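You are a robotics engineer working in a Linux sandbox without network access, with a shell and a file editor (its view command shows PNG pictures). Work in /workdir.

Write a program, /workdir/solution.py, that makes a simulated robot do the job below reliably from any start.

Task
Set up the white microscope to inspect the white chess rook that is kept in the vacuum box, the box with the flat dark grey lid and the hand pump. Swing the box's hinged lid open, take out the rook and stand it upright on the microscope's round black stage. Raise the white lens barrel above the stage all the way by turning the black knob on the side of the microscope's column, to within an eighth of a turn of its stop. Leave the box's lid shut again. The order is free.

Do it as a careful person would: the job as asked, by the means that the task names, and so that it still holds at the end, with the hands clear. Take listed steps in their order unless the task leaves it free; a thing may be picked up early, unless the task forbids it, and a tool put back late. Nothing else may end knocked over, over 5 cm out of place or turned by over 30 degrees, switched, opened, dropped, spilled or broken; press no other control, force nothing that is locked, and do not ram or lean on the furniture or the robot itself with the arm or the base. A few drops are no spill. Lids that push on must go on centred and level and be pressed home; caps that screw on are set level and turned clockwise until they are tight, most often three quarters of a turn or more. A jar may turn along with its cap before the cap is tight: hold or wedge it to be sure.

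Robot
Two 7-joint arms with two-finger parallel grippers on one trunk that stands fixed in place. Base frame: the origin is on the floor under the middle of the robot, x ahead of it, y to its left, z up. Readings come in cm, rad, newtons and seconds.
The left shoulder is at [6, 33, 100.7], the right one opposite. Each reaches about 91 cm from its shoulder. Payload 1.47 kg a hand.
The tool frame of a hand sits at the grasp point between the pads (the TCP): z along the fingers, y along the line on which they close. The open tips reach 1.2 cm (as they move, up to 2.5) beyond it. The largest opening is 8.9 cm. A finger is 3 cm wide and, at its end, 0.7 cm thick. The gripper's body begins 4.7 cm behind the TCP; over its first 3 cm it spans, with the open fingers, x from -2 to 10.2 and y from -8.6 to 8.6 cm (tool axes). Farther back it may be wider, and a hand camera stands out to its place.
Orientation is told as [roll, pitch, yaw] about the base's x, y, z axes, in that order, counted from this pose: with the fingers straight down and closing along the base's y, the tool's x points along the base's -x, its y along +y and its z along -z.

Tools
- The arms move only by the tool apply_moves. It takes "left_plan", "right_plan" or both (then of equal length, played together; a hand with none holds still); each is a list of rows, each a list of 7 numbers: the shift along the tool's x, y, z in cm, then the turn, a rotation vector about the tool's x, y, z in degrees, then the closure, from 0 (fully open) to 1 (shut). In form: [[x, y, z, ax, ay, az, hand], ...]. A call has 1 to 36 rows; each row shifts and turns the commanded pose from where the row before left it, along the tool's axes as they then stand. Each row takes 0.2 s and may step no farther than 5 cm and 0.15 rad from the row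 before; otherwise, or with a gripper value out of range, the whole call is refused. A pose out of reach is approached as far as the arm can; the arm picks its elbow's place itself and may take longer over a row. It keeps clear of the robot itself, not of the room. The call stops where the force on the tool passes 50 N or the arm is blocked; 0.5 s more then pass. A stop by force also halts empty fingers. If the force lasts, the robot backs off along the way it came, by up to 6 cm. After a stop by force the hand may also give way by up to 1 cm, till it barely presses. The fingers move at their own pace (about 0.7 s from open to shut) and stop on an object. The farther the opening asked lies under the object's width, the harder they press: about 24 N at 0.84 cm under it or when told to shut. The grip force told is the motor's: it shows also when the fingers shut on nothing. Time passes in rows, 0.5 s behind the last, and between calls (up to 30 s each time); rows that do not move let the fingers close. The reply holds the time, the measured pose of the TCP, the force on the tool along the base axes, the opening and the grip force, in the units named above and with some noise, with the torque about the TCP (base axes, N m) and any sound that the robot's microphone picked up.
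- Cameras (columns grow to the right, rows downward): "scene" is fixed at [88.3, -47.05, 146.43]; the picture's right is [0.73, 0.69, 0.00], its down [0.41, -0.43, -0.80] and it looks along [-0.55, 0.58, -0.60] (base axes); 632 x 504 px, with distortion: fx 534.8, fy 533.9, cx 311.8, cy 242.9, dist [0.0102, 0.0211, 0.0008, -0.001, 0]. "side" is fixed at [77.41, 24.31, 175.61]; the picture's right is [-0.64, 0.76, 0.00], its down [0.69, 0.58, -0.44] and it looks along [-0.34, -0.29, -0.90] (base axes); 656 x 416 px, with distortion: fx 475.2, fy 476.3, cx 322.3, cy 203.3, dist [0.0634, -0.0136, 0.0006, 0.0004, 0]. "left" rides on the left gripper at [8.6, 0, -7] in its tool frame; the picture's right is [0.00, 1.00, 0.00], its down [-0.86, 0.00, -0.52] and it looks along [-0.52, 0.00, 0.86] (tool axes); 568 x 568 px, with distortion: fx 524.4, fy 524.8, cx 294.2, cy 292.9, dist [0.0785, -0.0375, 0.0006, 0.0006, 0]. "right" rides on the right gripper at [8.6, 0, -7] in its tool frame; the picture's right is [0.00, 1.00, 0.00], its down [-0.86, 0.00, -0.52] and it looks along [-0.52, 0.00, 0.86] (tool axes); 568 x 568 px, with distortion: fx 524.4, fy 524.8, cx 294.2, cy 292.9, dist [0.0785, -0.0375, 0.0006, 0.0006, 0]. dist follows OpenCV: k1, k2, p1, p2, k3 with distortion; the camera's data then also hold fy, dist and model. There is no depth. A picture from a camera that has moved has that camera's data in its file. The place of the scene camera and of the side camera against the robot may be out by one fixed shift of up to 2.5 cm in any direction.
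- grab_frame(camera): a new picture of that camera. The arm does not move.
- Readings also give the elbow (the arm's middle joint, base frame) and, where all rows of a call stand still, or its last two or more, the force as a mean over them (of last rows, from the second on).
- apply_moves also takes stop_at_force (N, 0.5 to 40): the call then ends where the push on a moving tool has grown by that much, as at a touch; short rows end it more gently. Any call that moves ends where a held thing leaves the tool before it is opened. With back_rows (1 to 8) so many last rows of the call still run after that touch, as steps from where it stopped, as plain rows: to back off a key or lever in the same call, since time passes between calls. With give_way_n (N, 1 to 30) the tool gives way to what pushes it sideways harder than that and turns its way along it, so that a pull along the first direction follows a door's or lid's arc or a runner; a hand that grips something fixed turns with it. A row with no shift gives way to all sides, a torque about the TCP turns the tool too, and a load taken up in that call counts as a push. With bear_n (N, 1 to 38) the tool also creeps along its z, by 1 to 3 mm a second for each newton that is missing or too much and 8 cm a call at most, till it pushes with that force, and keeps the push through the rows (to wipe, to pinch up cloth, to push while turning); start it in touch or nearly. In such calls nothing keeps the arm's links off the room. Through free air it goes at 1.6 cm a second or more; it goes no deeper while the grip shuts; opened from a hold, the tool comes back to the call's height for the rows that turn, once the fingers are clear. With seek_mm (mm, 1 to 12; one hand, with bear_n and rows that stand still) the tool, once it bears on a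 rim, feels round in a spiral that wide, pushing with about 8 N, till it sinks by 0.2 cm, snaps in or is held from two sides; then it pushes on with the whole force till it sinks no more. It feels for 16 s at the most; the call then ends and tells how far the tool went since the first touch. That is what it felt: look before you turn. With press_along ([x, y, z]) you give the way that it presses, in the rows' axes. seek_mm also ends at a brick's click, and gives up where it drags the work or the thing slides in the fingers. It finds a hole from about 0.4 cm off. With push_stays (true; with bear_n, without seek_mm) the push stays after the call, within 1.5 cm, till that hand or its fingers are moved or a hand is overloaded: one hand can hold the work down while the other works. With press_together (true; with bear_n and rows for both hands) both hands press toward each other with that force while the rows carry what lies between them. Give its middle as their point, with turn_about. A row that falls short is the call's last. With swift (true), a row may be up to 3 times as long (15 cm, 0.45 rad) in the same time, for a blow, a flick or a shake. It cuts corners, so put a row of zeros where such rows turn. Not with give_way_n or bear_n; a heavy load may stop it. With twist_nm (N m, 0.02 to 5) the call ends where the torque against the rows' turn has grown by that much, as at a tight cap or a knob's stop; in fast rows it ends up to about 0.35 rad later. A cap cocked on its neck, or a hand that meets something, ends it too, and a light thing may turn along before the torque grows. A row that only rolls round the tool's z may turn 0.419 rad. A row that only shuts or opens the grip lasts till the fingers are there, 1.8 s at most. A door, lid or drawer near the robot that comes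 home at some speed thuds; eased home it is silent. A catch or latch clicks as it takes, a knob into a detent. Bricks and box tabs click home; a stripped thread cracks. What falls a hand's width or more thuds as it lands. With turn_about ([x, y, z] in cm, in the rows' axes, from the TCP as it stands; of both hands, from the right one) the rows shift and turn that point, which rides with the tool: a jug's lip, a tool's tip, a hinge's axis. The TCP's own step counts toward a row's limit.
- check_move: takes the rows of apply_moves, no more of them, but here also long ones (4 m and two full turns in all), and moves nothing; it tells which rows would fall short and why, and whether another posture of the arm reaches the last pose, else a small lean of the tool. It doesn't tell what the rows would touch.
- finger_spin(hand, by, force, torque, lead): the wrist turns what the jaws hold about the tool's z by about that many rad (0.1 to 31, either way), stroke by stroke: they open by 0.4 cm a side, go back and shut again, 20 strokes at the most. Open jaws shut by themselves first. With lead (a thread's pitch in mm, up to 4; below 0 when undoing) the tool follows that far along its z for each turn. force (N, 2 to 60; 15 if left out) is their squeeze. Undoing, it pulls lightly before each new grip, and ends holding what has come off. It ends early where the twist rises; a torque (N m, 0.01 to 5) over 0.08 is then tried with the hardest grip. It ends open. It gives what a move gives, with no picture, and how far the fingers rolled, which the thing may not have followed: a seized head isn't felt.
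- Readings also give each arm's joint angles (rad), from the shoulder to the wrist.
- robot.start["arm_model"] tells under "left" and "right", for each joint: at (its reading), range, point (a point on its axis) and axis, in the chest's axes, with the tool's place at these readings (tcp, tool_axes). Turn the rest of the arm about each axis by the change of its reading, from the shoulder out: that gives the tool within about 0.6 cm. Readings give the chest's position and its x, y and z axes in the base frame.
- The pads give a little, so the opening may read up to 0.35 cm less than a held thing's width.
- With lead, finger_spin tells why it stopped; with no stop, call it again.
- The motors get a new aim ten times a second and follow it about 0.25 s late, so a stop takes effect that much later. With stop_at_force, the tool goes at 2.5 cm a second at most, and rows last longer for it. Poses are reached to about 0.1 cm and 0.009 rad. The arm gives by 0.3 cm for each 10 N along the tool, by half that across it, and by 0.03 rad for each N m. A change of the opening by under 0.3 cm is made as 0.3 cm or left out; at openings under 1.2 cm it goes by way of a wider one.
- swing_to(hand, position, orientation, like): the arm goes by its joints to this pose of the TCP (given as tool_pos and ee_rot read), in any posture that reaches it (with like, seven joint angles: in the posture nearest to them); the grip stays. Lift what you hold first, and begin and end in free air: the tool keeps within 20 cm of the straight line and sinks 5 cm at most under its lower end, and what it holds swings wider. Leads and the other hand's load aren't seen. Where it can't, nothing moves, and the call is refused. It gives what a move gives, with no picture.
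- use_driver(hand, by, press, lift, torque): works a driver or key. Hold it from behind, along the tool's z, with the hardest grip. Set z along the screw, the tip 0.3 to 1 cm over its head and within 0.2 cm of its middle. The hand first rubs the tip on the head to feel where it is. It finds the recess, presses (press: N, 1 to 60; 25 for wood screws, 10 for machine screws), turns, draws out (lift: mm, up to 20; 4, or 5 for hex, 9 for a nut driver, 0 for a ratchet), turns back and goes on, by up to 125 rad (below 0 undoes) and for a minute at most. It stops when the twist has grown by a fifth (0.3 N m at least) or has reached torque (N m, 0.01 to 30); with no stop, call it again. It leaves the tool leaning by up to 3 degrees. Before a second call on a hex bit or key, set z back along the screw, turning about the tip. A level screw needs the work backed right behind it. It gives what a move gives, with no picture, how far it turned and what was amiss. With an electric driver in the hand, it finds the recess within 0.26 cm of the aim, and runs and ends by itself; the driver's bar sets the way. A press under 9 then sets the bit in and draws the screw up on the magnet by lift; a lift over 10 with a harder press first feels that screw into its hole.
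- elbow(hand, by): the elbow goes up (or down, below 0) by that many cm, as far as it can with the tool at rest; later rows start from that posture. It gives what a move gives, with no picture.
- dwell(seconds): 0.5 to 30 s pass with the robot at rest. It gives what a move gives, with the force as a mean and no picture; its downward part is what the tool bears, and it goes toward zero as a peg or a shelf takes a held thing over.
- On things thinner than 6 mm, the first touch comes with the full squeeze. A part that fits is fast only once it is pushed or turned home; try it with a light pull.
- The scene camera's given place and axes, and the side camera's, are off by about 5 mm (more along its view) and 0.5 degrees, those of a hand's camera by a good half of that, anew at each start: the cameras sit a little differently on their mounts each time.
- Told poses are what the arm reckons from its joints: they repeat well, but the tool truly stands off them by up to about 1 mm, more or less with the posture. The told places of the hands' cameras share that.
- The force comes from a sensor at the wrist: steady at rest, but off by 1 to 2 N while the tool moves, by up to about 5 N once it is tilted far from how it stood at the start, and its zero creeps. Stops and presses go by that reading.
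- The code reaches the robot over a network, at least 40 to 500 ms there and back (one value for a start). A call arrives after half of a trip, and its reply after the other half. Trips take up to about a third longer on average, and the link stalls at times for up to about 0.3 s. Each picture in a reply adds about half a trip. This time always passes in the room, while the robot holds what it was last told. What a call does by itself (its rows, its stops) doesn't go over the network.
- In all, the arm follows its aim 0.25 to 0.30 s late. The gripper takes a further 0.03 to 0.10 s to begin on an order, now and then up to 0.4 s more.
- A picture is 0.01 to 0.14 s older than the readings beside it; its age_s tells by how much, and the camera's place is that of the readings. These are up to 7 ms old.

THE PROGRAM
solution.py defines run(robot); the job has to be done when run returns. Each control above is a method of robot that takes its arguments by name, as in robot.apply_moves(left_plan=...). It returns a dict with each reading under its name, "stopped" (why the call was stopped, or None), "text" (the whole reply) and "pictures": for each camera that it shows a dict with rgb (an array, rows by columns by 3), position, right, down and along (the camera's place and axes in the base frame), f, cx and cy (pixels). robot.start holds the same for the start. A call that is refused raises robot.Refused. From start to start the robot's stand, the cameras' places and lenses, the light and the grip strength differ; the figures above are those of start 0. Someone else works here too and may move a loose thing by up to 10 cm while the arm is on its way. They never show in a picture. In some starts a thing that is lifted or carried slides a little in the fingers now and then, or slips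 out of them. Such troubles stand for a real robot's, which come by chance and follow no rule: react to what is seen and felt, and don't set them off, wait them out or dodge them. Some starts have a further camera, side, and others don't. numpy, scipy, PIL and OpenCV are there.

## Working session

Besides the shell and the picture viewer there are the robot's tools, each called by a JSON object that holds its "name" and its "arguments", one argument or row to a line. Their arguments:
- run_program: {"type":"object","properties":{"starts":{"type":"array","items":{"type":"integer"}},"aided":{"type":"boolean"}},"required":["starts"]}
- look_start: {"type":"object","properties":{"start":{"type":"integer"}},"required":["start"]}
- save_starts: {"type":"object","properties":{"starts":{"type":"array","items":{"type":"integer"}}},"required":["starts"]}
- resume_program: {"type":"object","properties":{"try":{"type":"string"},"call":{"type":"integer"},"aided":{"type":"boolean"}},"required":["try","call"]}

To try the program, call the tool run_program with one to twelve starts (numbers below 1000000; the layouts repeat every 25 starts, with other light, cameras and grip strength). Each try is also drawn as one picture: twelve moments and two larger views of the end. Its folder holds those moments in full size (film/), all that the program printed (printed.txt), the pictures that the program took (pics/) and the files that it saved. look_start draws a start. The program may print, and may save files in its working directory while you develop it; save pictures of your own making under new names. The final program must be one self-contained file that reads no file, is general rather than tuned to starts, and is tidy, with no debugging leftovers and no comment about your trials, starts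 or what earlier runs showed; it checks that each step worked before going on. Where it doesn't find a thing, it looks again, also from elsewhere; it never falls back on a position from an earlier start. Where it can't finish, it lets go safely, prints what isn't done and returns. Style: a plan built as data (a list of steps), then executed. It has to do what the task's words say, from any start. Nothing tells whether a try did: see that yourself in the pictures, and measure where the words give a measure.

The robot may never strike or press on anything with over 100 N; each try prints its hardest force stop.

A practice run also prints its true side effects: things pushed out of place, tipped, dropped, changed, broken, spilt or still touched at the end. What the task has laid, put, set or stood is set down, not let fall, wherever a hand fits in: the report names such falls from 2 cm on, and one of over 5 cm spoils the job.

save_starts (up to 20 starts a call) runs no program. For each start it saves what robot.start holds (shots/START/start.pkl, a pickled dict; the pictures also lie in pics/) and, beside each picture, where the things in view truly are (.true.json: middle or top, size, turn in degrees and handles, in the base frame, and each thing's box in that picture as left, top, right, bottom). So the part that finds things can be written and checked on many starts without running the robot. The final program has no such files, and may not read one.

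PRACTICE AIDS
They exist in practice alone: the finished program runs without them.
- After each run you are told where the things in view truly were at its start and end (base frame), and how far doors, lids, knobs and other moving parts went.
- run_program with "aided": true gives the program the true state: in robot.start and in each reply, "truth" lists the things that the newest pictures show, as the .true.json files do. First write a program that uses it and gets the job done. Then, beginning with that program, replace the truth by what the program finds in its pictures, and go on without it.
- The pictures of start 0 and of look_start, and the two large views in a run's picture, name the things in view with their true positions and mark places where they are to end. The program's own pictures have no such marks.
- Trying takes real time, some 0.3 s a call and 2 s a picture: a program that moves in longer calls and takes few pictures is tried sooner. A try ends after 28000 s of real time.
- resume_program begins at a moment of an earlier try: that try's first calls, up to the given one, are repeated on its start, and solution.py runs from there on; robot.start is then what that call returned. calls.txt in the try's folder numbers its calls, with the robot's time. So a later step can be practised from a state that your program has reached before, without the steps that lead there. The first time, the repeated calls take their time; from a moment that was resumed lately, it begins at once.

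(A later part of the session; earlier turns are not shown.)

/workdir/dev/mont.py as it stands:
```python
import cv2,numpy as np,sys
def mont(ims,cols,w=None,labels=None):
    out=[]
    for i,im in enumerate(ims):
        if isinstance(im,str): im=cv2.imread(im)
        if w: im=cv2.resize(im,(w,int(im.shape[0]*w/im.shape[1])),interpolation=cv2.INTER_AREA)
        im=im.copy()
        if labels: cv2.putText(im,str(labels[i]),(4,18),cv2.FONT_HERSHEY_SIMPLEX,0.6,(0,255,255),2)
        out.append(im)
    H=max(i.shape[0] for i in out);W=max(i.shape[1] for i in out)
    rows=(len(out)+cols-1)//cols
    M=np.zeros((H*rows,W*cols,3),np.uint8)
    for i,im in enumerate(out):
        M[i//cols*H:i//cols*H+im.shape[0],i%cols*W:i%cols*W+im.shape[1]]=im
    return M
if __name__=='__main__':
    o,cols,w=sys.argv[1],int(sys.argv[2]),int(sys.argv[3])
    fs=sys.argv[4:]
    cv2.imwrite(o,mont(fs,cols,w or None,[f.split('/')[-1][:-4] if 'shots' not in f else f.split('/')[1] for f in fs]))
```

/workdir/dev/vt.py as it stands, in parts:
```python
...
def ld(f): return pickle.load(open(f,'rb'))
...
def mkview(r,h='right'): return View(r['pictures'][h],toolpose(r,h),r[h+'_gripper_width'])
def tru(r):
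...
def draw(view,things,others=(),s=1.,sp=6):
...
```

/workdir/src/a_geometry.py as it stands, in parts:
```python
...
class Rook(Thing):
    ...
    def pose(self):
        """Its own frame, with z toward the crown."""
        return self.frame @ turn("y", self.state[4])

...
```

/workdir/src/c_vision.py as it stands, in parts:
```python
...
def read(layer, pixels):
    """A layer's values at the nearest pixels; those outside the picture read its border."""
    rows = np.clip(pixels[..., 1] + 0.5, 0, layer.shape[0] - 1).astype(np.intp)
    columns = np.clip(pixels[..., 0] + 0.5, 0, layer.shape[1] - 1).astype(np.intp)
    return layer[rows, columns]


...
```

```bash
cd /workdir; head -32 runs/009_start0/printed.txt | cut -c1-220; sed -n '/>> raise/,/>> shut/p' runs/009_start0/moves.txt | grep -v "^swing dq0.0" | cut -c1-200
```

```text
>> find the microscope and the box t0
>> check the hand camera t0
   v03 mic agree 0.95 err [-0.06  0.33  0.31 -0.14 -0.05]
   v04 mic agree 0.94 err [ 0.31  0.06  0.28 -0.02  0.  ]
   v05 mic agree 0.92 err [0.3  0.07 0.11 0.09 0.07]
>> raise the barrel t16
   v06 mic agree 0.97 err [-0.    0.02 -0.01 -0.04 -0.  ]
   v07 mic agree 0.93 err [-0.01 -0.01 -0.01  0.18  0.01]
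   v08 mic agree 0.96 err [-0.02 -0.03 -0.01 -0.08 -0.01]
>> open the lid t72
   v09 box agree 0.92 err [ 0.03 -0.01 -0.01 -0.25 -1.43]
   v10 box agree 0.74 err [-0.09  0.3  -0.01 -0.35 -0.36]
   v11 box agree 0.90 err [ 0.01  0.04 -0.01 -0.28 -2.07]
>> find the rook t108
   v12 rook [ 64.2  -17.45  78.19   0.     0.  ] score 0.98 0.81 true [ 64.1 -17.5  78.2 -90.    0. ]
>> take the rook from above t112
   v13 rook [ 64.11 -17.46  78.19   0.     0.  ] score 0.93 0.83 true [ 64.1 -17.5  78.2 -90.    0. ]
>> set the rook on the bench t136
      play10 {'stop_at_force': 3} t145 p[52.47 15.   79.02] w2.99 F[0.4 0.3 0.2] q[ 0.76  0.89  0.07  1.24 -0.07  1.02 -1.52] armroom -0.1 stopped in row 8 (right hand): the force on the tool changed by as much as was as
      play2  t146 p[52.46 15.   79.02] w4.69 F[ 0.1  0.  -0.1] q[ 0.76  0.89  0.07  1.24 -0.07  1.02 -1.52] armroom -0.1   inhand [-0.09 -0.04  0.02] tilt 0.0
   v14 rook [52.47 14.94 76.59  0.    0.  ] score 0.91 0.85 true [ 52.5  14.9  76.6 -60.    0. ]
>> take the rook by its flank t148
   v15 rook [52.46 15.01 76.59  0.    0.  ] score 0.89 0.90 true [ 52.5  14.9  76.6 -60.    0. ]
>> stand the rook on the stage t177
      play10 {'stop_at_force': 3} t186 p[51.91 29.85 80.66] w2.96 F[0.1 0.1 1. ] q[ 1.09  1.05  0.04  1.3  -1.96  0.92  2.38] armroom 0.1 stopped in row 9 (right hand): the force on the tool changed by as much as was ask
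      play2  t187 p[51.91 29.85 80.65] w4.62 F[-0.2  0.2  0.4] q[ 1.09  1.05  0.04  1.3  -1.96  0.92  2.38] armroom 0.1   inhand [-0.    0.11  0.  ] tilt 0.0
   v16 rook [52.48 30.06 79.59  0.    0.  ] score 0.73 0.73 true [ 52.5  29.9  79.6 -60.    0. ]
>> shut the lid t189
   v17 box agree 0.90 err [ 0.31  0.19 -0.01 -0.18 -2.94]
   v18 box agree 0.79 err [ 0.14  0.3  -0.01 -0.74 -2.34]
      play5 {'stop_at_force': 8} t218 p[ 78.28 -17.4  111.76] w3.43 F[0.1 0.2 0.5] q[ 0.24  0.57  0.01  1.04 -0.17  1.   -1.25] armroom 9.3 stopped in row 5 (right hand): the force on the tool changed by as much as was a
Could not shut the lid: the hand did not get where it should (stopped in row 5 (right hand): the force on the tool changed by as much as was asked; the commanded pose now lies on the row's line, as far along as the tool 
>> raise the barrel
play2  t20 p[59.01 11.2  93.78] w5.61 F[ 0.9 -0.5  1.1] q[ 0.28  0.76  0.13  1.56  1.61  1.28 -2.32] armroom 4.5  
play1  t24 p[63.09 20.13 92.6 ] w5.61 F[ 0.7 -0.6  0.8] q[ 0.42  0.98  0.14  1.26  1.81  1.12 -2.32] armroom 2.8  
play6 {'stop_at_force': 8} t27 p[62.95 24.06 89.04] w5.61 F[ 1.  -0.7  0.9] q[ 0.48  1.14  0.15  1.08  1.82  1.07 -2.31] armroom 1.4  
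play2  t29 p[63.01 24.03 89.01] w4.01 F[4.2 2.  0.9] q[ 0.48  1.13  0.15  1.09  1.82  1.06 -2.32] armroom 1.4  
play28 {'twist_nm': 0.25} t35 p[63.02 24.02 88.99] w4.01 F[4.3 0.8 1.2] q[ 0.43  1.14  0.24  1.08  1.75  1.02 -0.41] armroom 1.3  
play2  t37 p[63.02 24.02 89.  ] w5.58 F[ 1.1 -0.4  1.1] q[ 0.43  1.14  0.24  1.08  1.75  1.02 -0.4 ] armroom 1.4  
play17  t41 p[62.96 24.   88.98] w5.58 F[ 1.  -0.2  0.8] q[ 0.47  1.14  0.17  1.07  1.8   1.07 -2.32] armroom 1.3  
play2  t42 p[63.02 23.99 89.  ] w3.91 F[ 2.  -2.   1.3] q[ 0.47  1.14  0.17  1.07  1.8   1.06 -2.32] armroom 1.3  
play28 {'twist_nm': 0.25} t49 p[63.   24.02 88.99] w3.91 F[ 1.5 -0.4  1.4] q[ 0.43  1.14  0.26  1.09  1.75  1.02 -0.41] armroom 1.4  
play2  t50 p[62.97 24.06 88.97] w5.61 F[ 0.9 -0.6  1.2] q[ 0.43  1.15  0.25  1.08  1.75  1.02 -0.4 ] armroom 1.3  
play17  t54 p[62.98 24.02 89.02] w5.61 F[0.9 0.  1.4] q[ 0.46  1.14  0.19  1.08  1.79  1.05 -2.32] armroom 1.3  
play2  t56 p[63.02 24.01 89.02] w3.94 F[ 3.1 -0.8  1.5] q[ 0.46  1.14  0.19  1.08  1.79  1.05 -2.33] armroom 1.3  
play28 {'twist_nm': 0.25} t61 p[62.99 24.01 88.99] w3.94 F[ 0.  -1.   1.3] q[ 0.43  1.15  0.25  1.08  1.75  1.02 -0.91] armroom 1.3 stopped in row 23 (right hand): the torque grew by the amount asked;
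play2  t62 p[63.   24.01 88.99] w5.58 F[ 1.1 -0.2  1.1] q[ 0.43  1.15  0.25  1.08  1.75  1.02 -0.91] armroom 1.3  
play12  t66 p[63.04 23.97 88.96] w5.58 F[ 0.6 -0.1  0.7] q[ 0.46  1.14  0.18  1.08  1.79  1.05 -2.32] armroom 1.3  
play3  t67 p[62.95 20.04 92.56] w5.58 F[ 0.8 -0.5  1.2] q[ 0.39  0.98  0.19  1.27  1.78  1.09 -2.33] armroom 2.8  
play2  t72 p[59.11 11.17 93.87] w8.84 F[ 1.1 -0.5  1. ] q[ 0.27  0.76  0.14  1.56  1.6   1.28 -2.32] armroom 4.6  
cpu 0.9
>> open the lid
play2  t80 p[ 50.85 -21.95 111.33] w3.54 F[0.4 0.1 0.4] q[ 0.13 -0.21 -0.08  1.94  0.43  1.27 -2.2 ] armroom 20.1  
play1  t89 p[ 44.94 -17.03  89.64] w3.54 F[-0.5  1.   0.2] q[ 0.4  -0.27  0.03  2.72 -2.01  0.36  0.75] armroom 14.2  
play5 {'stop_at_force': 8} t92 p[ 50.18 -17.23  85.64] w3.54 F[-0.3  0.   0.1] q[ 0.4   0.01 -0.01  2.54 -2.27  0.41  1.  ] armroom 7.6  
play34  t101 p[ 79.68 -17.36 109.9 ] w3.54 F[-0.1  0.1 -0.6] q[ 0.31  0.66 -0.13  0.95 -0.04  1.02 -1.32] armroom 11.6  
play3  t103 p[ 76.45 -17.36 115.32] w3.54 F[ 0.  -0.4 -0.3] q[ 0.33  0.55 -0.13  0.97 -0.06  1.11 -1.32] armroom 13.7  
play2  t108 p[ 49.12 -22.34 110.54] w8.84 F[0.1 0.  0.2] q[ 0.27 -0.46 -0.19  2.28  0.48  0.92 -1.82] armroom 17.1  
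cpu 1.4
>> find the rook
cpu 4.3
>> take the rook from above
play2  t119 p[ 54.41 -21.15 106.08] w5.44 F[ 0.1 -0.4 -0.1] q[ 0.26 -0.19 -0.21  2.13  0.62  0.94 -1.92] armroom 14.0  
play1  t128 p[ 64.08 -17.52  89.57] w5.44 F[-0.1 -0.1  0.1] q[ 0.25  0.5   0.01  1.56 -0.01  1.07 -1.57] armroom 8.4  
play9 {'stop_at_force': 8} t132 p[ 64.15 -17.47  80.59] w5.44 F[-0.1  0.2 -0.2] q[ 0.24  0.62  0.02  1.65 -0.02  0.86 -1.56] armroom 2.5  
play2  t133 p[ 64.14 -17.45  80.61] w2.99 F[-0.1  0.   0. ] q[ 0.24  0.62  0.02  1.65 -0.02  0.86 -1.56] armroom 2.4  
play8  t136 p[ 64.15 -17.38  91.56] w2.99 F[-0.4 -0.1 -0.6] q[ 0.23  0.49  0.04  1.53 -0.02  1.12 -1.56] armroom 9.0   inhand [-0.1  -0.08 -0.04] tilt 0.0
cpu 5.4
>> set the rook on the bench
play5  t143 p[52.46 15.   80.86] w2.99 F[ 0.1 -0.4 -0.2] q[ 0.76  0.86  0.07  1.23 -0.06  1.05 -1.52] armroom 1.8   inhand [-0.02 -0.11  0.06] tilt 0.0
play10 {'stop_at_force': 3} t145 p[52.47 15.   79.02] w2.99 F[0.4 0.3 0.2] q[ 0.76  0.89  0.07  1.24 -0.07  1.02 -1.52] armroom -0.1 stopped in row 8 (right hand): the force on the tool changed by as 
play2  t146 p[52.46 15.   79.02] w4.69 F[ 0.1  0.  -0.1] q[ 0.76  0.89  0.07  1.24 -0.07  1.02 -1.52] armroom -0.1   inhand [-0.09 -0.04  0.02] tilt 0.0
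play6  t148 p[52.45 14.92 87.94] w4.69 F[-0.1  0.4 -0.3] q[ 0.74  0.79  0.09  1.16 -0.06  1.2  -1.52] armroom 3.4  
cpu 7.4
>> take the rook by its flank
play2  t166 p[47.14 13.5  82.9 ] w5.47 F[-0.2  0.   0.2] q[ 0.8   0.59  0.3   2.1  -2.23  1.14  2.66] armroom 7.5  
play1  t170 p[47.26 13.6  82.75] w5.47 F[-0.2  0.   0.7] q[ 0.8   0.6   0.3   2.1  -2.23  1.14  2.66] armroom 7.3  
play8 {'stop_at_force': 8} t174 p[51.88 14.81 77.59] w5.47 F[-0.2  0.6  0.3] q[ 0.77  0.81  0.26  1.91 -2.33  1.12  2.68] armroom 2.2  
play2  t176 p[51.87 14.83 77.63] w2.96 F[-0.1  0.6  0.1] q[ 0.77  0.81  0.26  1.91 -2.33  1.11  2.68] armroom 2.1  
play4  t177 p[51.88 14.9  82.12] w2.96 F[-0.2  0.1  0.2] q[ 0.76  0.69  0.27  1.95 -2.29  1.07  2.62] armroom 4.4   inhand [ 0.01  0.04 -0.06] tilt 0.0
cpu 3.7
>> stand the rook on the stage
play5  t183 p[51.91 29.79 82.41] w2.96 F[0.  0.3 0.2] q[ 1.09  1.01  0.04  1.33 -1.95  0.91  2.36] armroom 1.3   inhand [0.04 0.05 0.01] tilt 0.0
play10 {'stop_at_force': 3} t186 p[51.91 29.85 80.66] w2.96 F[0.1 0.1 1. ] q[ 1.09  1.05  0.04  1.3  -1.96  0.92  2.38] armroom 0.1 stopped in row 9 (right hand): the force on the tool changed by as m
play2  t187 p[51.91 29.85 80.65] w4.62 F[-0.2  0.2  0.4] q[ 1.09  1.05  0.04  1.3  -1.96  0.92  2.38] armroom 0.1   inhand [-0.    0.11  0.  ] tilt 0.0
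play5  t189 p[46.23 28.24 85.12] w4.62 F[-0.3  0.2  0.6] q[ 1.15  0.84  0.06  1.56 -1.92  0.99  2.4 ] armroom 2.8  
cpu 4.7
>> shut the lid
```

```bash
cd /workdir; cat >> dev/vt.py <<'E'
def rv(run,n):
    r=ld(glob.glob(f'/workdir/runs/{run}*/v{n:02d}.pkl')[0]); h=list(r['pictures'])[0]; v=mkview(r,h); v.pose=v.pose@r['seat']; return r,v
E
cat > /tmp/t3.py <<'E'
exec(open('/workdir/dev/vt.py').read())
ims=[]
for n in (10,19,20):
    r,v=rv('009',n); t=tru(r); print(t['box'].state,r['known'],[x for x in r['truth'] if 'lid' in x['name']])
    ims.append(draw(v,[t['box']],s=1.15))
cv2.imwrite('/workdir/view/a.png',mont(ims,3))
E
python /tmp/t3.py
```

```text
[ 64.  -17.5  74.   -0.   -0. ] {'microscope': array([52.48, 29.97, 73.99, -0.08,  3.55]), 'box': array([ 64.03, -17.51,  73.99,  -0.25,  -1.43])} [{'name': 'vacuum box lid', 'centre': [63.8, -17.5, 84.7], 'handles': [[50.4, -17.5, 84.8]], 'moves': 'turns', 'axis': [0.0, 1.0, 0.0], 'pivot': [76.0, -18.0, 84.4], 'now': -0.0, 'shut_open': [0.0, 100.0]}]
[ 64.1 -17.5  74.   -0.   99.9] {'microscope': array([52.48, 29.97, 73.99, -0.08,  3.55]), 'box': array([ 64.24, -17.2 ,  73.99,  -0.74,  96.66]), 'rook': array([52.48, 30.06, 79.59,  0.  ,  0.  ])} [{'name': 'vacuum box lid', 'centre': [78.5, -17.5, 96.4], 'handles': [[80.9, -17.5, 109.6]], 'moves': 'turns', 'axis': [0.0, 1.0, 0.0], 'pivot': [76.1, -18.0, 84.4], 'now': 99.9, 'shut_open': [0.0, 100.0]}]
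[ 64.1 -17.5  74.   -0.   99.9] {'microscope': array([52.48, 29.97, 73.99, -0.08,  3.55]), 'box': array([ 64.12, -17.44,  73.99,  -0.33,  97.67]), 'rook': array([52.48, 30.06, 79.59,  0.  ,  0.  ])} [{'name': 'vacuum box lid', 'centre': [78.5, -17.5, 96.4], 'handles': [[80.9, -17.5, 109.6]], 'moves': 'turns', 'axis': [0.0, 1.0, 0.0], 'pivot': [76.1, -18.0, 84.4], 'now': 99.9, 'shut_open': [0.0, 100.0]}]
```

View /workdir/view/a.png

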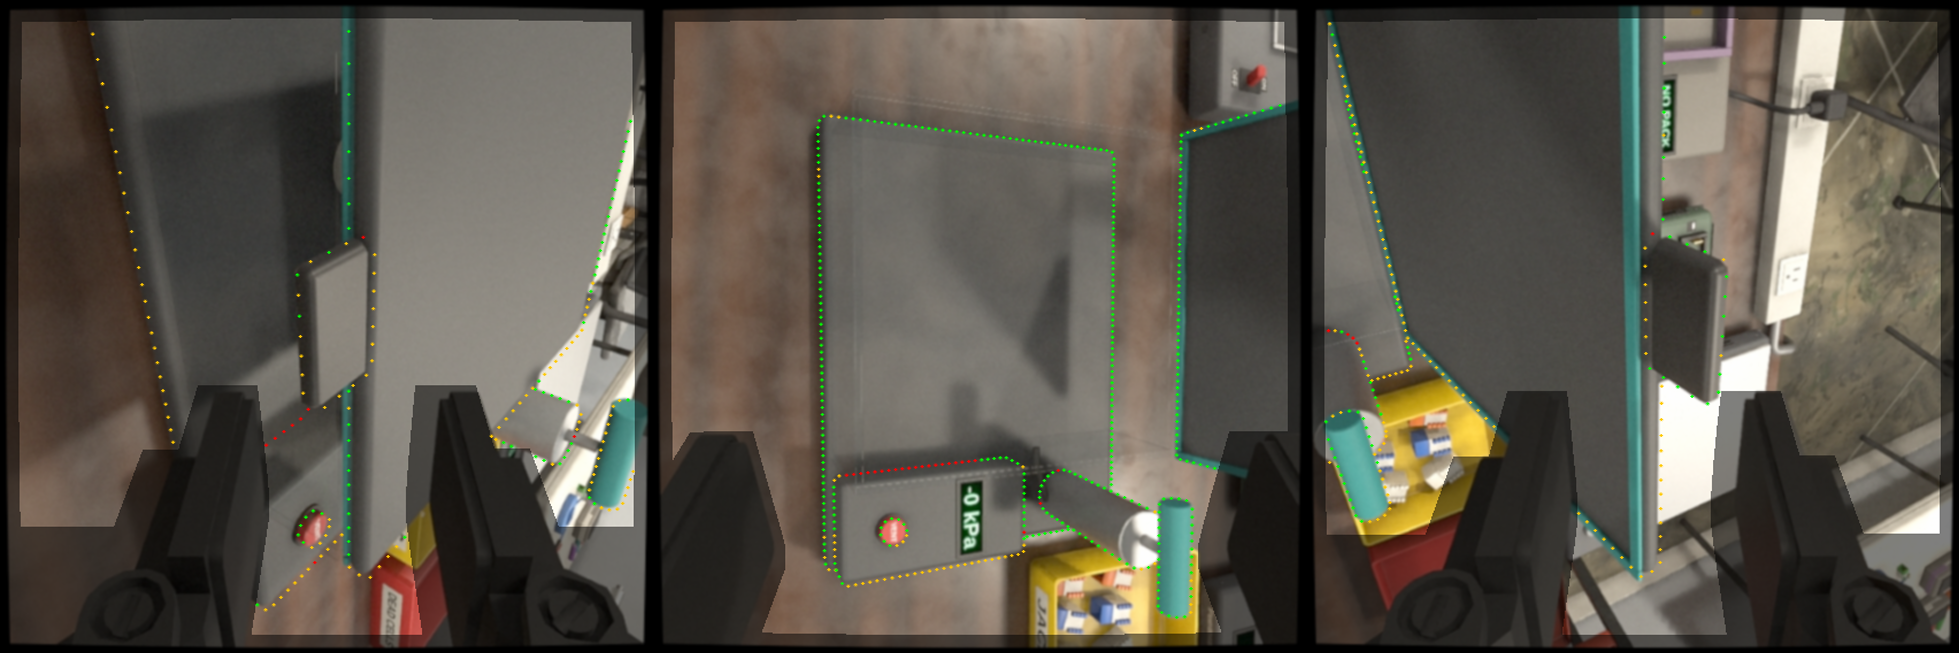

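```bash
cd /workdir; ls; ls src dev runs | head -80; wc -l src/*.py; cat src/e_job.py
```

```text
__pycache__
dev
pics
runs
shots
solution.py
src
start0
view
dev:
build.sh
calib.py
cam.py
devlog.py
gridview.py
kin.py
lib0.py
mont.py
pt.py
truth.py
vt.py

runs:
003_start0
004_start0
005_start0
005_start1
006_start0
007_start2
007_start3
008_start0
009_start0

src:
a_geometry.py
b_hand.py
c_vision.py
d_arm.py
e_job.py
  244 src/a_geometry.py
   42 src/b_hand.py
  220 src/c_vision.py
  191 src/d_arm.py
  464 src/e_job.py
 1161 total


# ---------------------------------------------------------------- where the hand goes

PARKING = (30, 42, 125)
LOOKOUTS = [(x, y, 126) for x in (30, 42) for y in (-18, 0, 18)]
BENCH_HEIGHTS = np.arange(62, 87, 3)
KNOB_OPENING, KNOB_STROKE, KNOB_ENTRY = 5.6, 110, shift(x=3.5, z=-4)
LID_GAP, LID_SHUT, LID_OPEN = 3.5, -1.2, 99
FLANK_TILT = 76
BENCH_SPOTS = [(0, -15), (-3, -15), (3, -16), (-3, -19), (0, -13), (-6, -14)]  # in the microscope's frame


def aim(eye, target, up):
    """The tool's pose that has the camera at eye look at target, with the picture's top toward up."""
    along = np.subtract(target, eye)
    return pointing(eye, along, np.cross(along, up)) @ np.linalg.inv(HAND_CAMERA)


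def looks_from_above(eye, target):
    return [[aim(eye, target, turn("z", heading)[:3, 0])] for heading in range(0, 360, 30)]


def knob_pose(microscope):
    return microscope.frame @ pointing(microscope.KNOB_FACE, (0, 1, 0), (0, 0, 1))


def lid_pose(box, angle):
    """The fingers, a little apart, above and below the tab of a lid that stands at this angle."""
    pitch = np.interp(angle, (0, 100), (38, 60))
    along, _, across = turn("y", pitch)[:3, :3].T
    to_hinge = turn("y", angle)[:3, 0]
    lower_tip = (box.HINGE - box.TAB_REACH * to_hinge
                 + np.interp(angle, (8, 25), (1.8, 3.7)) * (along if angle < pitch else to_hinge))
    return box.frame @ pointing(lower_tip + across * LID_GAP / 2 - along * finger_tip(LID_GAP), along, (0, 1, 0))


def grasps(rook, tilts, spins=(0,)):
    """Strokes (entry, grasp, lifted) that take the rook across its width, all round its axis.

    The tilt counts from straight onto the crown; the camera is on the crown's side unless spun round.
    """
    poses = []
    for tilt, spin in itertools.product(tilts, spins):
        depth = np.interp(abs(tilt), (0, FLANK_TILT), (1.5, 0.6)) if rook.stands else 1.6
        poses.append(shift(z=0.9) @ turn("y", 180 - tilt) @ turn("z", 180 + spin) @ shift(z=-depth))
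    return strokes_round(rook, poses)


def end_grasps(rook):
    return strokes_round(rook, [pointing((-1.6, 0, 0), (1, 0, 0), (0, side, 0)) for side in (-1, 1)])


def strokes_round(rook, poses):
    poses = [rook.pose @ turn("z", roll) @ pose for pose in poses for roll in range(0, 360, 15)]
    return [[shift(z=4) @ pose @ shift(z=-5), pose, shift(z=11 if pose[2, 2] < -0.5 else 4.5) @ pose] for pose in poses]


def set_downs(place, attitude, hold):
    """Strokes (entry, hover, down, withdrawn) that bring the held rook's middle to a place."""
    poses = [shift(*place) @ turn("z", heading) @ attitude @ np.linalg.inv(hold) for heading in range(0, 360, 6)]
    return [[shift(z=3) @ pose @ shift(z=-6), shift(z=1.8) @ pose, pose, shift(z=3) @ pose @ shift(z=-6)]
            for pose in poses]


# ---------------------------------------------------------------- the job

Hold = namedtuple("Hold", "rook_in_tool attitude width opening by_flank")


class Job:
    """What is known of the bench, and the actions that the plan's steps name."""

    def __init__(self, robot):
        self.robot, self.arm = robot, Arm(robot.start)
        self.hand, self.other_hand = Hand(robot, "right"), Hand(robot, "left")
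        self.microscope = self.box = self.rook = self.hold = None
        self.rook_last_at = None
        self.rook_flank_free = self.camera_checked = self.looked_over = False

    # -- the room

    def fixtures(self):
        return self.microscope.parts() + self.box.parts()

    def surroundings(self):
        """The bench, the rest of the robot, and the unexamined ground beside and behind the two things."""
        corners = np.vstack([to_base(part.pose, rim_points(part.half, part.drum, part.bevel))
                             for part in self.fixtures() if part.name in ("foot", "plate")])
        (front, right, _), (back, left, _) = corners.min(axis=0), corners.max(axis=0)
        bench = self.microscope.position[2]
        clutter = (bench, bench + 30)
        return [block("bench", (-50, 200), (-200, 200), (0, bench)),
                block("clutter", (back + 4, 200), (-200, 200), clutter),
                block("clutter", (front, 200), (-200, right - 4), clutter),
                block("clutter", (front, 200), (left + 12, 200), clutter),
                drum("mast", (0, 0, 120), 6, 120), drum("left arm", (6, 35, 120), 14, 120),
                drum("left hand", np.add(PARKING, (0, 0, 25)), 12, 56)]

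    def obstacles(self, spare=()):
        parts = self.fixtures() + self.surroundings()
        if self.rook:
            parts += moved(self.rook.pose, [drum("rook", (0, 0, 0), Rook.RADIUS, Rook.HEIGHT)])
        return [part for part in parts if part.name not in spare]

    def balls(self, opening):
        balls = hand_balls(round(opening, 1))
        if self.hold:
            centres = to_base(self.hold.rook_in_tool, [(0, 0, -1), (0, 0, 0), (0, 0, 1)])
            balls = np.vstack([balls, np.column_stack([centres, np.full(3, 1.7)])])
        return balls

    def support(self, point):
        """The height of whatever would carry the rook at this place."""
        under = [part.pose[2, 3] + part.half[2] for part in self.fixtures() if part.name in ("foot", "plate")
                 and distance(part, (*point[:2], part.pose[2, 3])) < 0]
        return max(under, default=self.microscope.position[2])

    # -- getting about

    def options(self, strokes, opening, spare=()):
        return self.arm.choose(strokes, self.hand.posture, hand_balls(opening), self.obstacles(spare))

    def go_to(self, options, opening):
        """Travel to the beginning of the best stroke that can be reached, and return that stroke."""
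        narrow = self.hold.width if self.hold else min(opening, self.hand.opening)
        for stroke, posture in options[:4]:
            stations = self.arm.route(self.hand.posture, posture, self.balls(narrow), self.obstacles())
            if stations:
                break
        else:
            raise Setback("there is no clear way for the arm")
        if not self.hold and opening < self.hand.opening:
            self.hand.grip(opening)
        postures = np.vstack([between(start, end, 0.8) for start, end in zip(stations, stations[1:])])
        for pose, posture in zip([*self.arm.forward(postures)[0][:-1], stroke[0]], postures):
            if np.abs(posture - self.hand.posture).max() > 0.02 or pose is stroke[0]:
                self.hand.swing(pose, posture)
                self.check_hold()
        if not self.hold:
            self.hand.grip(opening)
        return stroke

    def look(self, looks):
        self.go_to(self.options(looks, FULL_OPENING), FULL_OPENING)
        return self.hand.view()

    # -- finding the microscope and the box

    def survey(self):
        hands = self.other_hand, self.hand
        if self.microscope is None and self.box is None and self.hand.readings is self.robot.start:
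            for hand in hands:
                self.spot_things(hand.view(self.robot.start["pictures"][hand.side]))
        self.other_hand.move(pose_of(PARKING, FINGERS_DOWN), step=4)
        for lookout in LOOKOUTS:
            if self.microscope and self.box:
                break
            self.hand.move(pose_of(lookout, FINGERS_DOWN), step=4)
            self.spot_things(self.hand.view())
        if not (self.microscope and self.box):
            raise Setback(f"the {'vacuum box' if self.microscope else 'microscope'} is not to be seen")

    def spot_things(self, view):
        self.microscope = self.microscope or search(Microscope, view, BENCH_HEIGHTS)
        self.box = self.box or search(VacuumBox, view, BENCH_HEIGHTS)

    def follow(self, thing, view, doubt, settings=()):
        """The thing as this view shows it: about where it was, or else wherever it has been put."""
        others = [part for other in (self.microscope, self.box) if other is not thing for part in other.parts()]
        guesses = [thing, *map(thing.with_joint, settings)]
        found = best_fit(guesses, doubt, view, others) or search(type(thing), view, thing.state[2:3], thing.state[4])
        if found is None:
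            raise Setback(f"the {thing.name} is not to be made out")
        return found

    def microscope_looks(self, number):
        eye, target, up = [((-20, -14, 39), (2, 0, 7), (-1, 0.3, 0)), ((-4, -20, 37), (2, 0, 7), (0, 1, 0)),
                           ((2, -26, 29), (4, 0, 10), (0, 0, 1))][number]
        return [[self.microscope.frame @ turn("z", swerve) @ aim(eye, target, up)] for swerve in (0, -12, 12)]

    def check_camera(self):
        """Look at the microscope from three sides, and learn from that how the camera sits on the hand."""
        views = []
        for number in range(3):
            views.append(self.look(self.microscope_looks(number)))
            self.microscope = self.follow(self.microscope, views[-1], (2, 2, 1, 5, 0.5), (1.2, 2.4, 3.6))
        microscope, seat = fit(self.microscope, (1, 1, 1, 2, 0.5), views, reaches=(14, 10, 7, 4, 3), seat_doubt=0.3)
        if min(agreement(microscope, view) for view in views) < 0.65:
            raise Setback("the three views of the microscope do not agree")
        self.microscope, self.hand.camera_seat = microscope, self.hand.camera_seat @ seat
        self.box.state[2] = microscope.position[2]
        self.camera_checked = True

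    def look_at_microscope(self):
        view = self.look(self.microscope_looks(2))
        self.microscope = self.follow(self.microscope, view, (2, 2, 0, 5, 1), (3.6, 2.4, 1.2, 0))
        return view

    def look_at_box(self):
        view = self.look(looks_from_above(self.box.at(-19, -1, 46), self.box.at(-1, -3, 6)))
        self.box = self.follow(self.box, view, (2, 2, 0, 5, 3), (0, LID_OPEN))
        return view

    def confirm(self, thing, doubt):
        """Look once more from just before the touch; the thing must still be where it was."""
        found = self.follow(thing, self.hand.view(), doubt)
        if np.abs((found.state - thing.state)[[0, 1, 3]] / (1.5, 1.5, 4)).max() > 1:
            raise Setback(f"the {thing.name} has moved")
        return found

    # -- the barrel

    def raise_barrel(self):
        hand = self.hand
        self.look_at_microscope()
        knob = knob_pose(self.microscope)
        stroke = [knob @ KNOB_ENTRY, knob, knob @ turn("z", KNOB_STROKE)]
        self.go_to(self.options([stroke], KNOB_OPENING), KNOB_OPENING)
        self.microscope = self.confirm(self.microscope, (0.5, 0.5, 0, 1, 0.3))
        knob = knob_pose(self.microscope)
        try:
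            hand.move(knob @ KNOB_ENTRY)
            hand.move(knob, step=1, stop_at_force=8)
            for _ in range(5):
                hand.grip(0)
                if abs(hand.opening - Microscope.KNOB_WIDTH) > 0.5:
                    raise Setback("the knob is not between the fingers")
                at_stop = hand.feel(knob @ turn("z", KNOB_STROKE), angle=0.07, twist_nm=0.25)
                hand.grip(KNOB_OPENING)
                hand.move(knob)
                if at_stop:
                    break
        finally:
            hand.grip(KNOB_OPENING)
            hand.feel(knob @ KNOB_ENTRY)
        self.microscope = self.microscope.with_joint(Microscope.FULL_RISE)
        self.look_at_microscope()

    # -- the lid

    def swing_lid(self, goal):
        hand = self.hand
        self.look_at_box()
        if abs(self.box.state[4] - goal) < 3:
            return
        start = LID_SHUT if self.box.state[4] < 3 else min(self.box.state[4], LID_OPEN + 1)
        angles = LID_SHUT + np.linspace(*np.sqrt([start - LID_SHUT, goal - LID_SHUT]), 35) ** 2  # slowest near shut

        def stroke():
            arc = [lid_pose(self.box, angle) for angle in angles]
            return [arc[0] @ shift(z=-6.5), *arc, arc[-1] @ shift(z=-6.5)]

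        self.go_to(self.options([stroke()], LID_GAP, spare=("lid", "tab", "wall")), LID_GAP)
        self.box = self.confirm(self.box, (0.5, 0.5, 0, 1, 1))
        entry, *arc, _ = stroke()
        try:
            hand.move(entry)
            hand.move(arc[0], step=1.5, stop_at_force=8)
            if hand.feel(*arc[1:]):
                reached = np.argmin([gap(hand.pose, pose) for pose in arc])
                hand.feel(*arc[reached::-1])
                raise Setback("the lid met resistance")
            self.box = self.box.with_joint(max(goal, 0))
        finally:
            hand.feel(hand.pose @ shift(z=-6.5))
        self.look_at_box()

    def open_lid(self):
        self.swing_lid(LID_OPEN)

    def shut_lid(self):
        self.swing_lid(LID_SHUT)

    # -- finding the rook

    def rook_in(self, view, places):
        """The rook, standing or lying, near one of the places or where the view shows a light blob."""
        eye, places = view.pose[:3, 3], list(places)
        for blob in light_blobs(view, self.microscope.position[2] + 3, 10):
            place = eye + (blob - eye) * (self.support(blob) + 2.3 - eye[2]) / (blob[2] - eye[2])
            if all(distance(part, place) > 0 for part in self.surroundings()):
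                places.append(place)
        attitudes = [(Rook.HEIGHT / 2, 0, 0)] + [(Rook.RADIUS, heading, 90) for heading in range(0, 360, 24)]
        return best_rook([Rook([*place[:2], self.support(place) + height, heading, lean])
                          for place in places for height, heading, lean in attitudes], view, self.fixtures())

    def note_rook(self, rook):
        self.rook = rook
        self.rook_flank_free = bool(rook and self.options(grasps(rook, [FLANK_TILT]), 5.5))
        if rook:
            self.rook_last_at = rook.position

    def find_rook(self):
        box, microscope = self.box, self.microscope
        looks = [looks_from_above(box.at(-13, 0, 42), box.at(0, 0, 4)),
                 looks_from_above(microscope.at(-6, -22, 42), microscope.at(3, -20, 2)),
                 self.microscope_looks(2), self.microscope_looks(0),
                 looks_from_above(box.at(-24, 0, 42), box.at(-16, 0, 2)),
                 looks_from_above(microscope.at(4, -26, 46), microscope.at(18, -20, 2))]
        known = [] if self.rook_last_at is None else [self.rook_last_at]
        for place in known:
            looks.insert(0, looks_from_above((*place[:2] - (9, 3), box.position[2] + 38), place))
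        for look in looks:
            if self.options(look, FULL_OPENING):
                self.note_rook(self.rook_in(self.look(look), known))
                if self.rook:
                    return
        raise Setback("the rook is not to be seen")

    def rook_stayed(self):
        """Look at the rook again from where the hand is; raise a Setback unless it is as it was."""
        before, seen = self.rook, self.rook_in(self.hand.view(), [self.rook.position])
        if seen is None or gap(seen.pose, before.pose) > 1.2 or seen.pose[:3, 2] @ before.pose[:3, 2] < 0.9:
            self.note_rook(seen)
            raise Setback("the rook is not where it was")
        self.rook = seen

    # -- handling the rook

    def take_rook(self, kinds, by_flank):
        hand = self.hand
        for strokes, width, opening in kinds:
            options = self.options(strokes, opening)
            if options:
                break
        else:
            raise Setback("there is no room for the fingers at the rook")
        planned = self.rook
        stroke = self.go_to(options, opening)
        self.rook_stayed()
        turned = 0 if planned.stands else self.rook.state[3] - planned.state[3]
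        nudge = shift(*self.rook.position) @ turn("z", turned) @ shift(*-planned.position)
        entry, grasp, lifted = (nudge @ pose for pose in stroke)
        try:
            hand.move(entry)
            hand.move(grasp, step=1, stop_at_force=8)
            hand.grip(0)
            if abs(hand.opening - width) > 0.4:
                raise Setback("the rook is not between the fingers")
        except Setback:
            hand.grip(opening)
            hand.feel(entry)
            self.note_rook(None)
            raise
        rook, self.rook = self.rook.pose, None
        self.hold = Hold(np.linalg.inv(grasp) @ rook, pose_of((0, 0, 0), rook[:3, :3]), width,
                         min(opening, width + 1.6), by_flank)
        hand.move(lifted, step=1.5)
        self.check_hold()

    def take_from_above(self):
        rook, across = self.rook, 2 * Rook.RADIUS
        tiers = [[0], [-15, 15], [-30, 30]] if rook.stands else [[60, 45], [90, 105, 120]]
        kinds = [(grasps(rook, tilts, (0,) if rook.stands else (0, 180)), across, opening)
                 for tilts in tiers for opening in (5.5, 4.3)]
        self.take_rook(kinds + [(end_grasps(rook), Rook.HEIGHT, 7.0)] * (not rook.stands), by_flank=False)

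    def take_by_flank(self):
        self.take_rook([(grasps(self.rook, [FLANK_TILT]), 2 * Rook.RADIUS, 5.5)], by_flank=True)

    def check_hold(self):
        if self.hold and abs(self.hand.opening - self.hold.width) > 0.5:
            raise Setback("the rook has left the fingers")

    def set_rook_down(self, options):
        hand, hold = self.hand, self.hold
        entry, hover, down, _ = self.go_to(options, hold.opening)
        hand.move(hover, step=1.5)
        self.check_hold()
        for _ in range(3):
            height = hand.pose[2, 3]
            hand.feel(shift(z=-1) @ down, step=0.3, stop_at_force=3)
            self.check_hold()
            if hand.pose[2, 3] < down[2, 3] + 0.3 or hand.pose[2, 3] > height - 0.15:
                break
        place = to_base(hand.pose, hold.rook_in_tool[:3, 3])
        hand.grip(hold.opening)
        self.hold, self.rook_last_at = None, place
        hand.move(entry, step=1.5)
        self.note_rook(self.rook_in(hand.view(), [place]))

    def set_on_bench(self):
        hold = self.hold
        lying = [] if hold.attitude[2, 2] > 0.5 else [(hold.attitude, Rook.RADIUS)]
        for attitude, height in [(np.eye(4), Rook.HEIGHT / 2), *lying]:
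            for x, y in BENCH_SPOTS:
                options = self.options(set_downs(self.microscope.at(x, y, height), attitude, hold.rook_in_tool),
                                       hold.opening)
                if options:
                    return self.set_rook_down(options)
        raise Setback("there is no free spot on the bench")

    def set_on_stage(self):
        place = self.microscope.at(0, 0, Microscope.STAGE_HEIGHT + Rook.HEIGHT / 2)
        self.set_rook_down(self.options(set_downs(place, np.eye(4), self.hold.rook_in_tool), self.hold.opening))

    def look_over(self):
        view = self.look_at_microscope()
        self.note_rook(self.rook_in(view, [self.rook_last_at] if self.rook else []))
        self.looked_over = True

    def recover(self):
        """After a setback: if the rook is gone from the fingers, note where, and lift the hand away."""
        if self.hold:
            self.hand.play(np.zeros((3, 6)))
            if abs(self.hand.opening - self.hold.width) > 0.5:
                self.rook_last_at = to_base(self.hand.pose, self.hold.rook_in_tool[:3, 3])
                self.rook_last_at[2] = self.support(self.rook_last_at) + Rook.RADIUS
                self.hold = None

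    # -- what holds so far

    def barrel_is_up(self):
        return self.microscope.state[4] > Microscope.FULL_RISE - 0.25

    def lid_is_open(self):
        return self.box.state[4] > 85

    def lid_is_shut(self):
        return self.box.state[4] < 1.5

    def rook_is_out(self):
        return bool(self.hold or self.rook) and (self.hold is not None or distance(self.box.parts()[0], self.rook.position) > 2.8)

    def rook_is_on_stage(self):
        return bool(self.rook and self.rook.stands and np.hypot(*(self.rook.position - self.microscope.position)[:2])
                    < Microscope.STAGE_RADIUS - Rook.RADIUS - 0.7)


# ---------------------------------------------------------------- the plan

Step = namedtuple("Step", "goal action done tries needed")

PLAN = [
    Step("find the microscope and the box", Job.survey, lambda job: job.microscope and job.box, 2, True),
    Step("check the hand camera", Job.check_camera, lambda job: job.camera_checked, 3, True),
    Step("raise the barrel", Job.raise_barrel, Job.barrel_is_up, 4, False),
    Step("open the lid", Job.open_lid, lambda job: job.lid_is_open() or job.rook_last_at is not None, 4, False),
    Step("find the rook", Job.find_rook, lambda job: job.rook or job.hold, 10, False),
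    Step("take the rook from above", Job.take_from_above,
         lambda job: job.hold or job.rook_flank_free or job.rook_is_on_stage(), 10, False),
    Step("set the rook on the bench", Job.set_on_bench, lambda job: not job.hold or job.hold.by_flank, 8, False),
    Step("take the rook by its flank", Job.take_by_flank, lambda job: job.hold or job.rook_is_on_stage(), 10, False),
    Step("stand the rook on the stage", Job.set_on_stage, Job.rook_is_on_stage, 8, False),
    Step("shut the lid", Job.shut_lid, Job.lid_is_shut, 4, False),
    Step("look the result over", Job.look_over, lambda job: job.looked_over, 4, False),
]


def run(robot):
    job, tries = Job(robot), {step: step.tries for step in PLAN}
    while step := next((step for step in PLAN if not step.done(job)), None):
        if tries[step] == 0:
            print("Not done:", step.goal)
            return
        tries[step] -= 1
        job.looked_over = False
        try:
            step.action(job)
        except (Setback, robot.Refused) as setback:
            print(f"Could not {step.goal}: {setback}.")
            job.recover()
    print("Done.")
```

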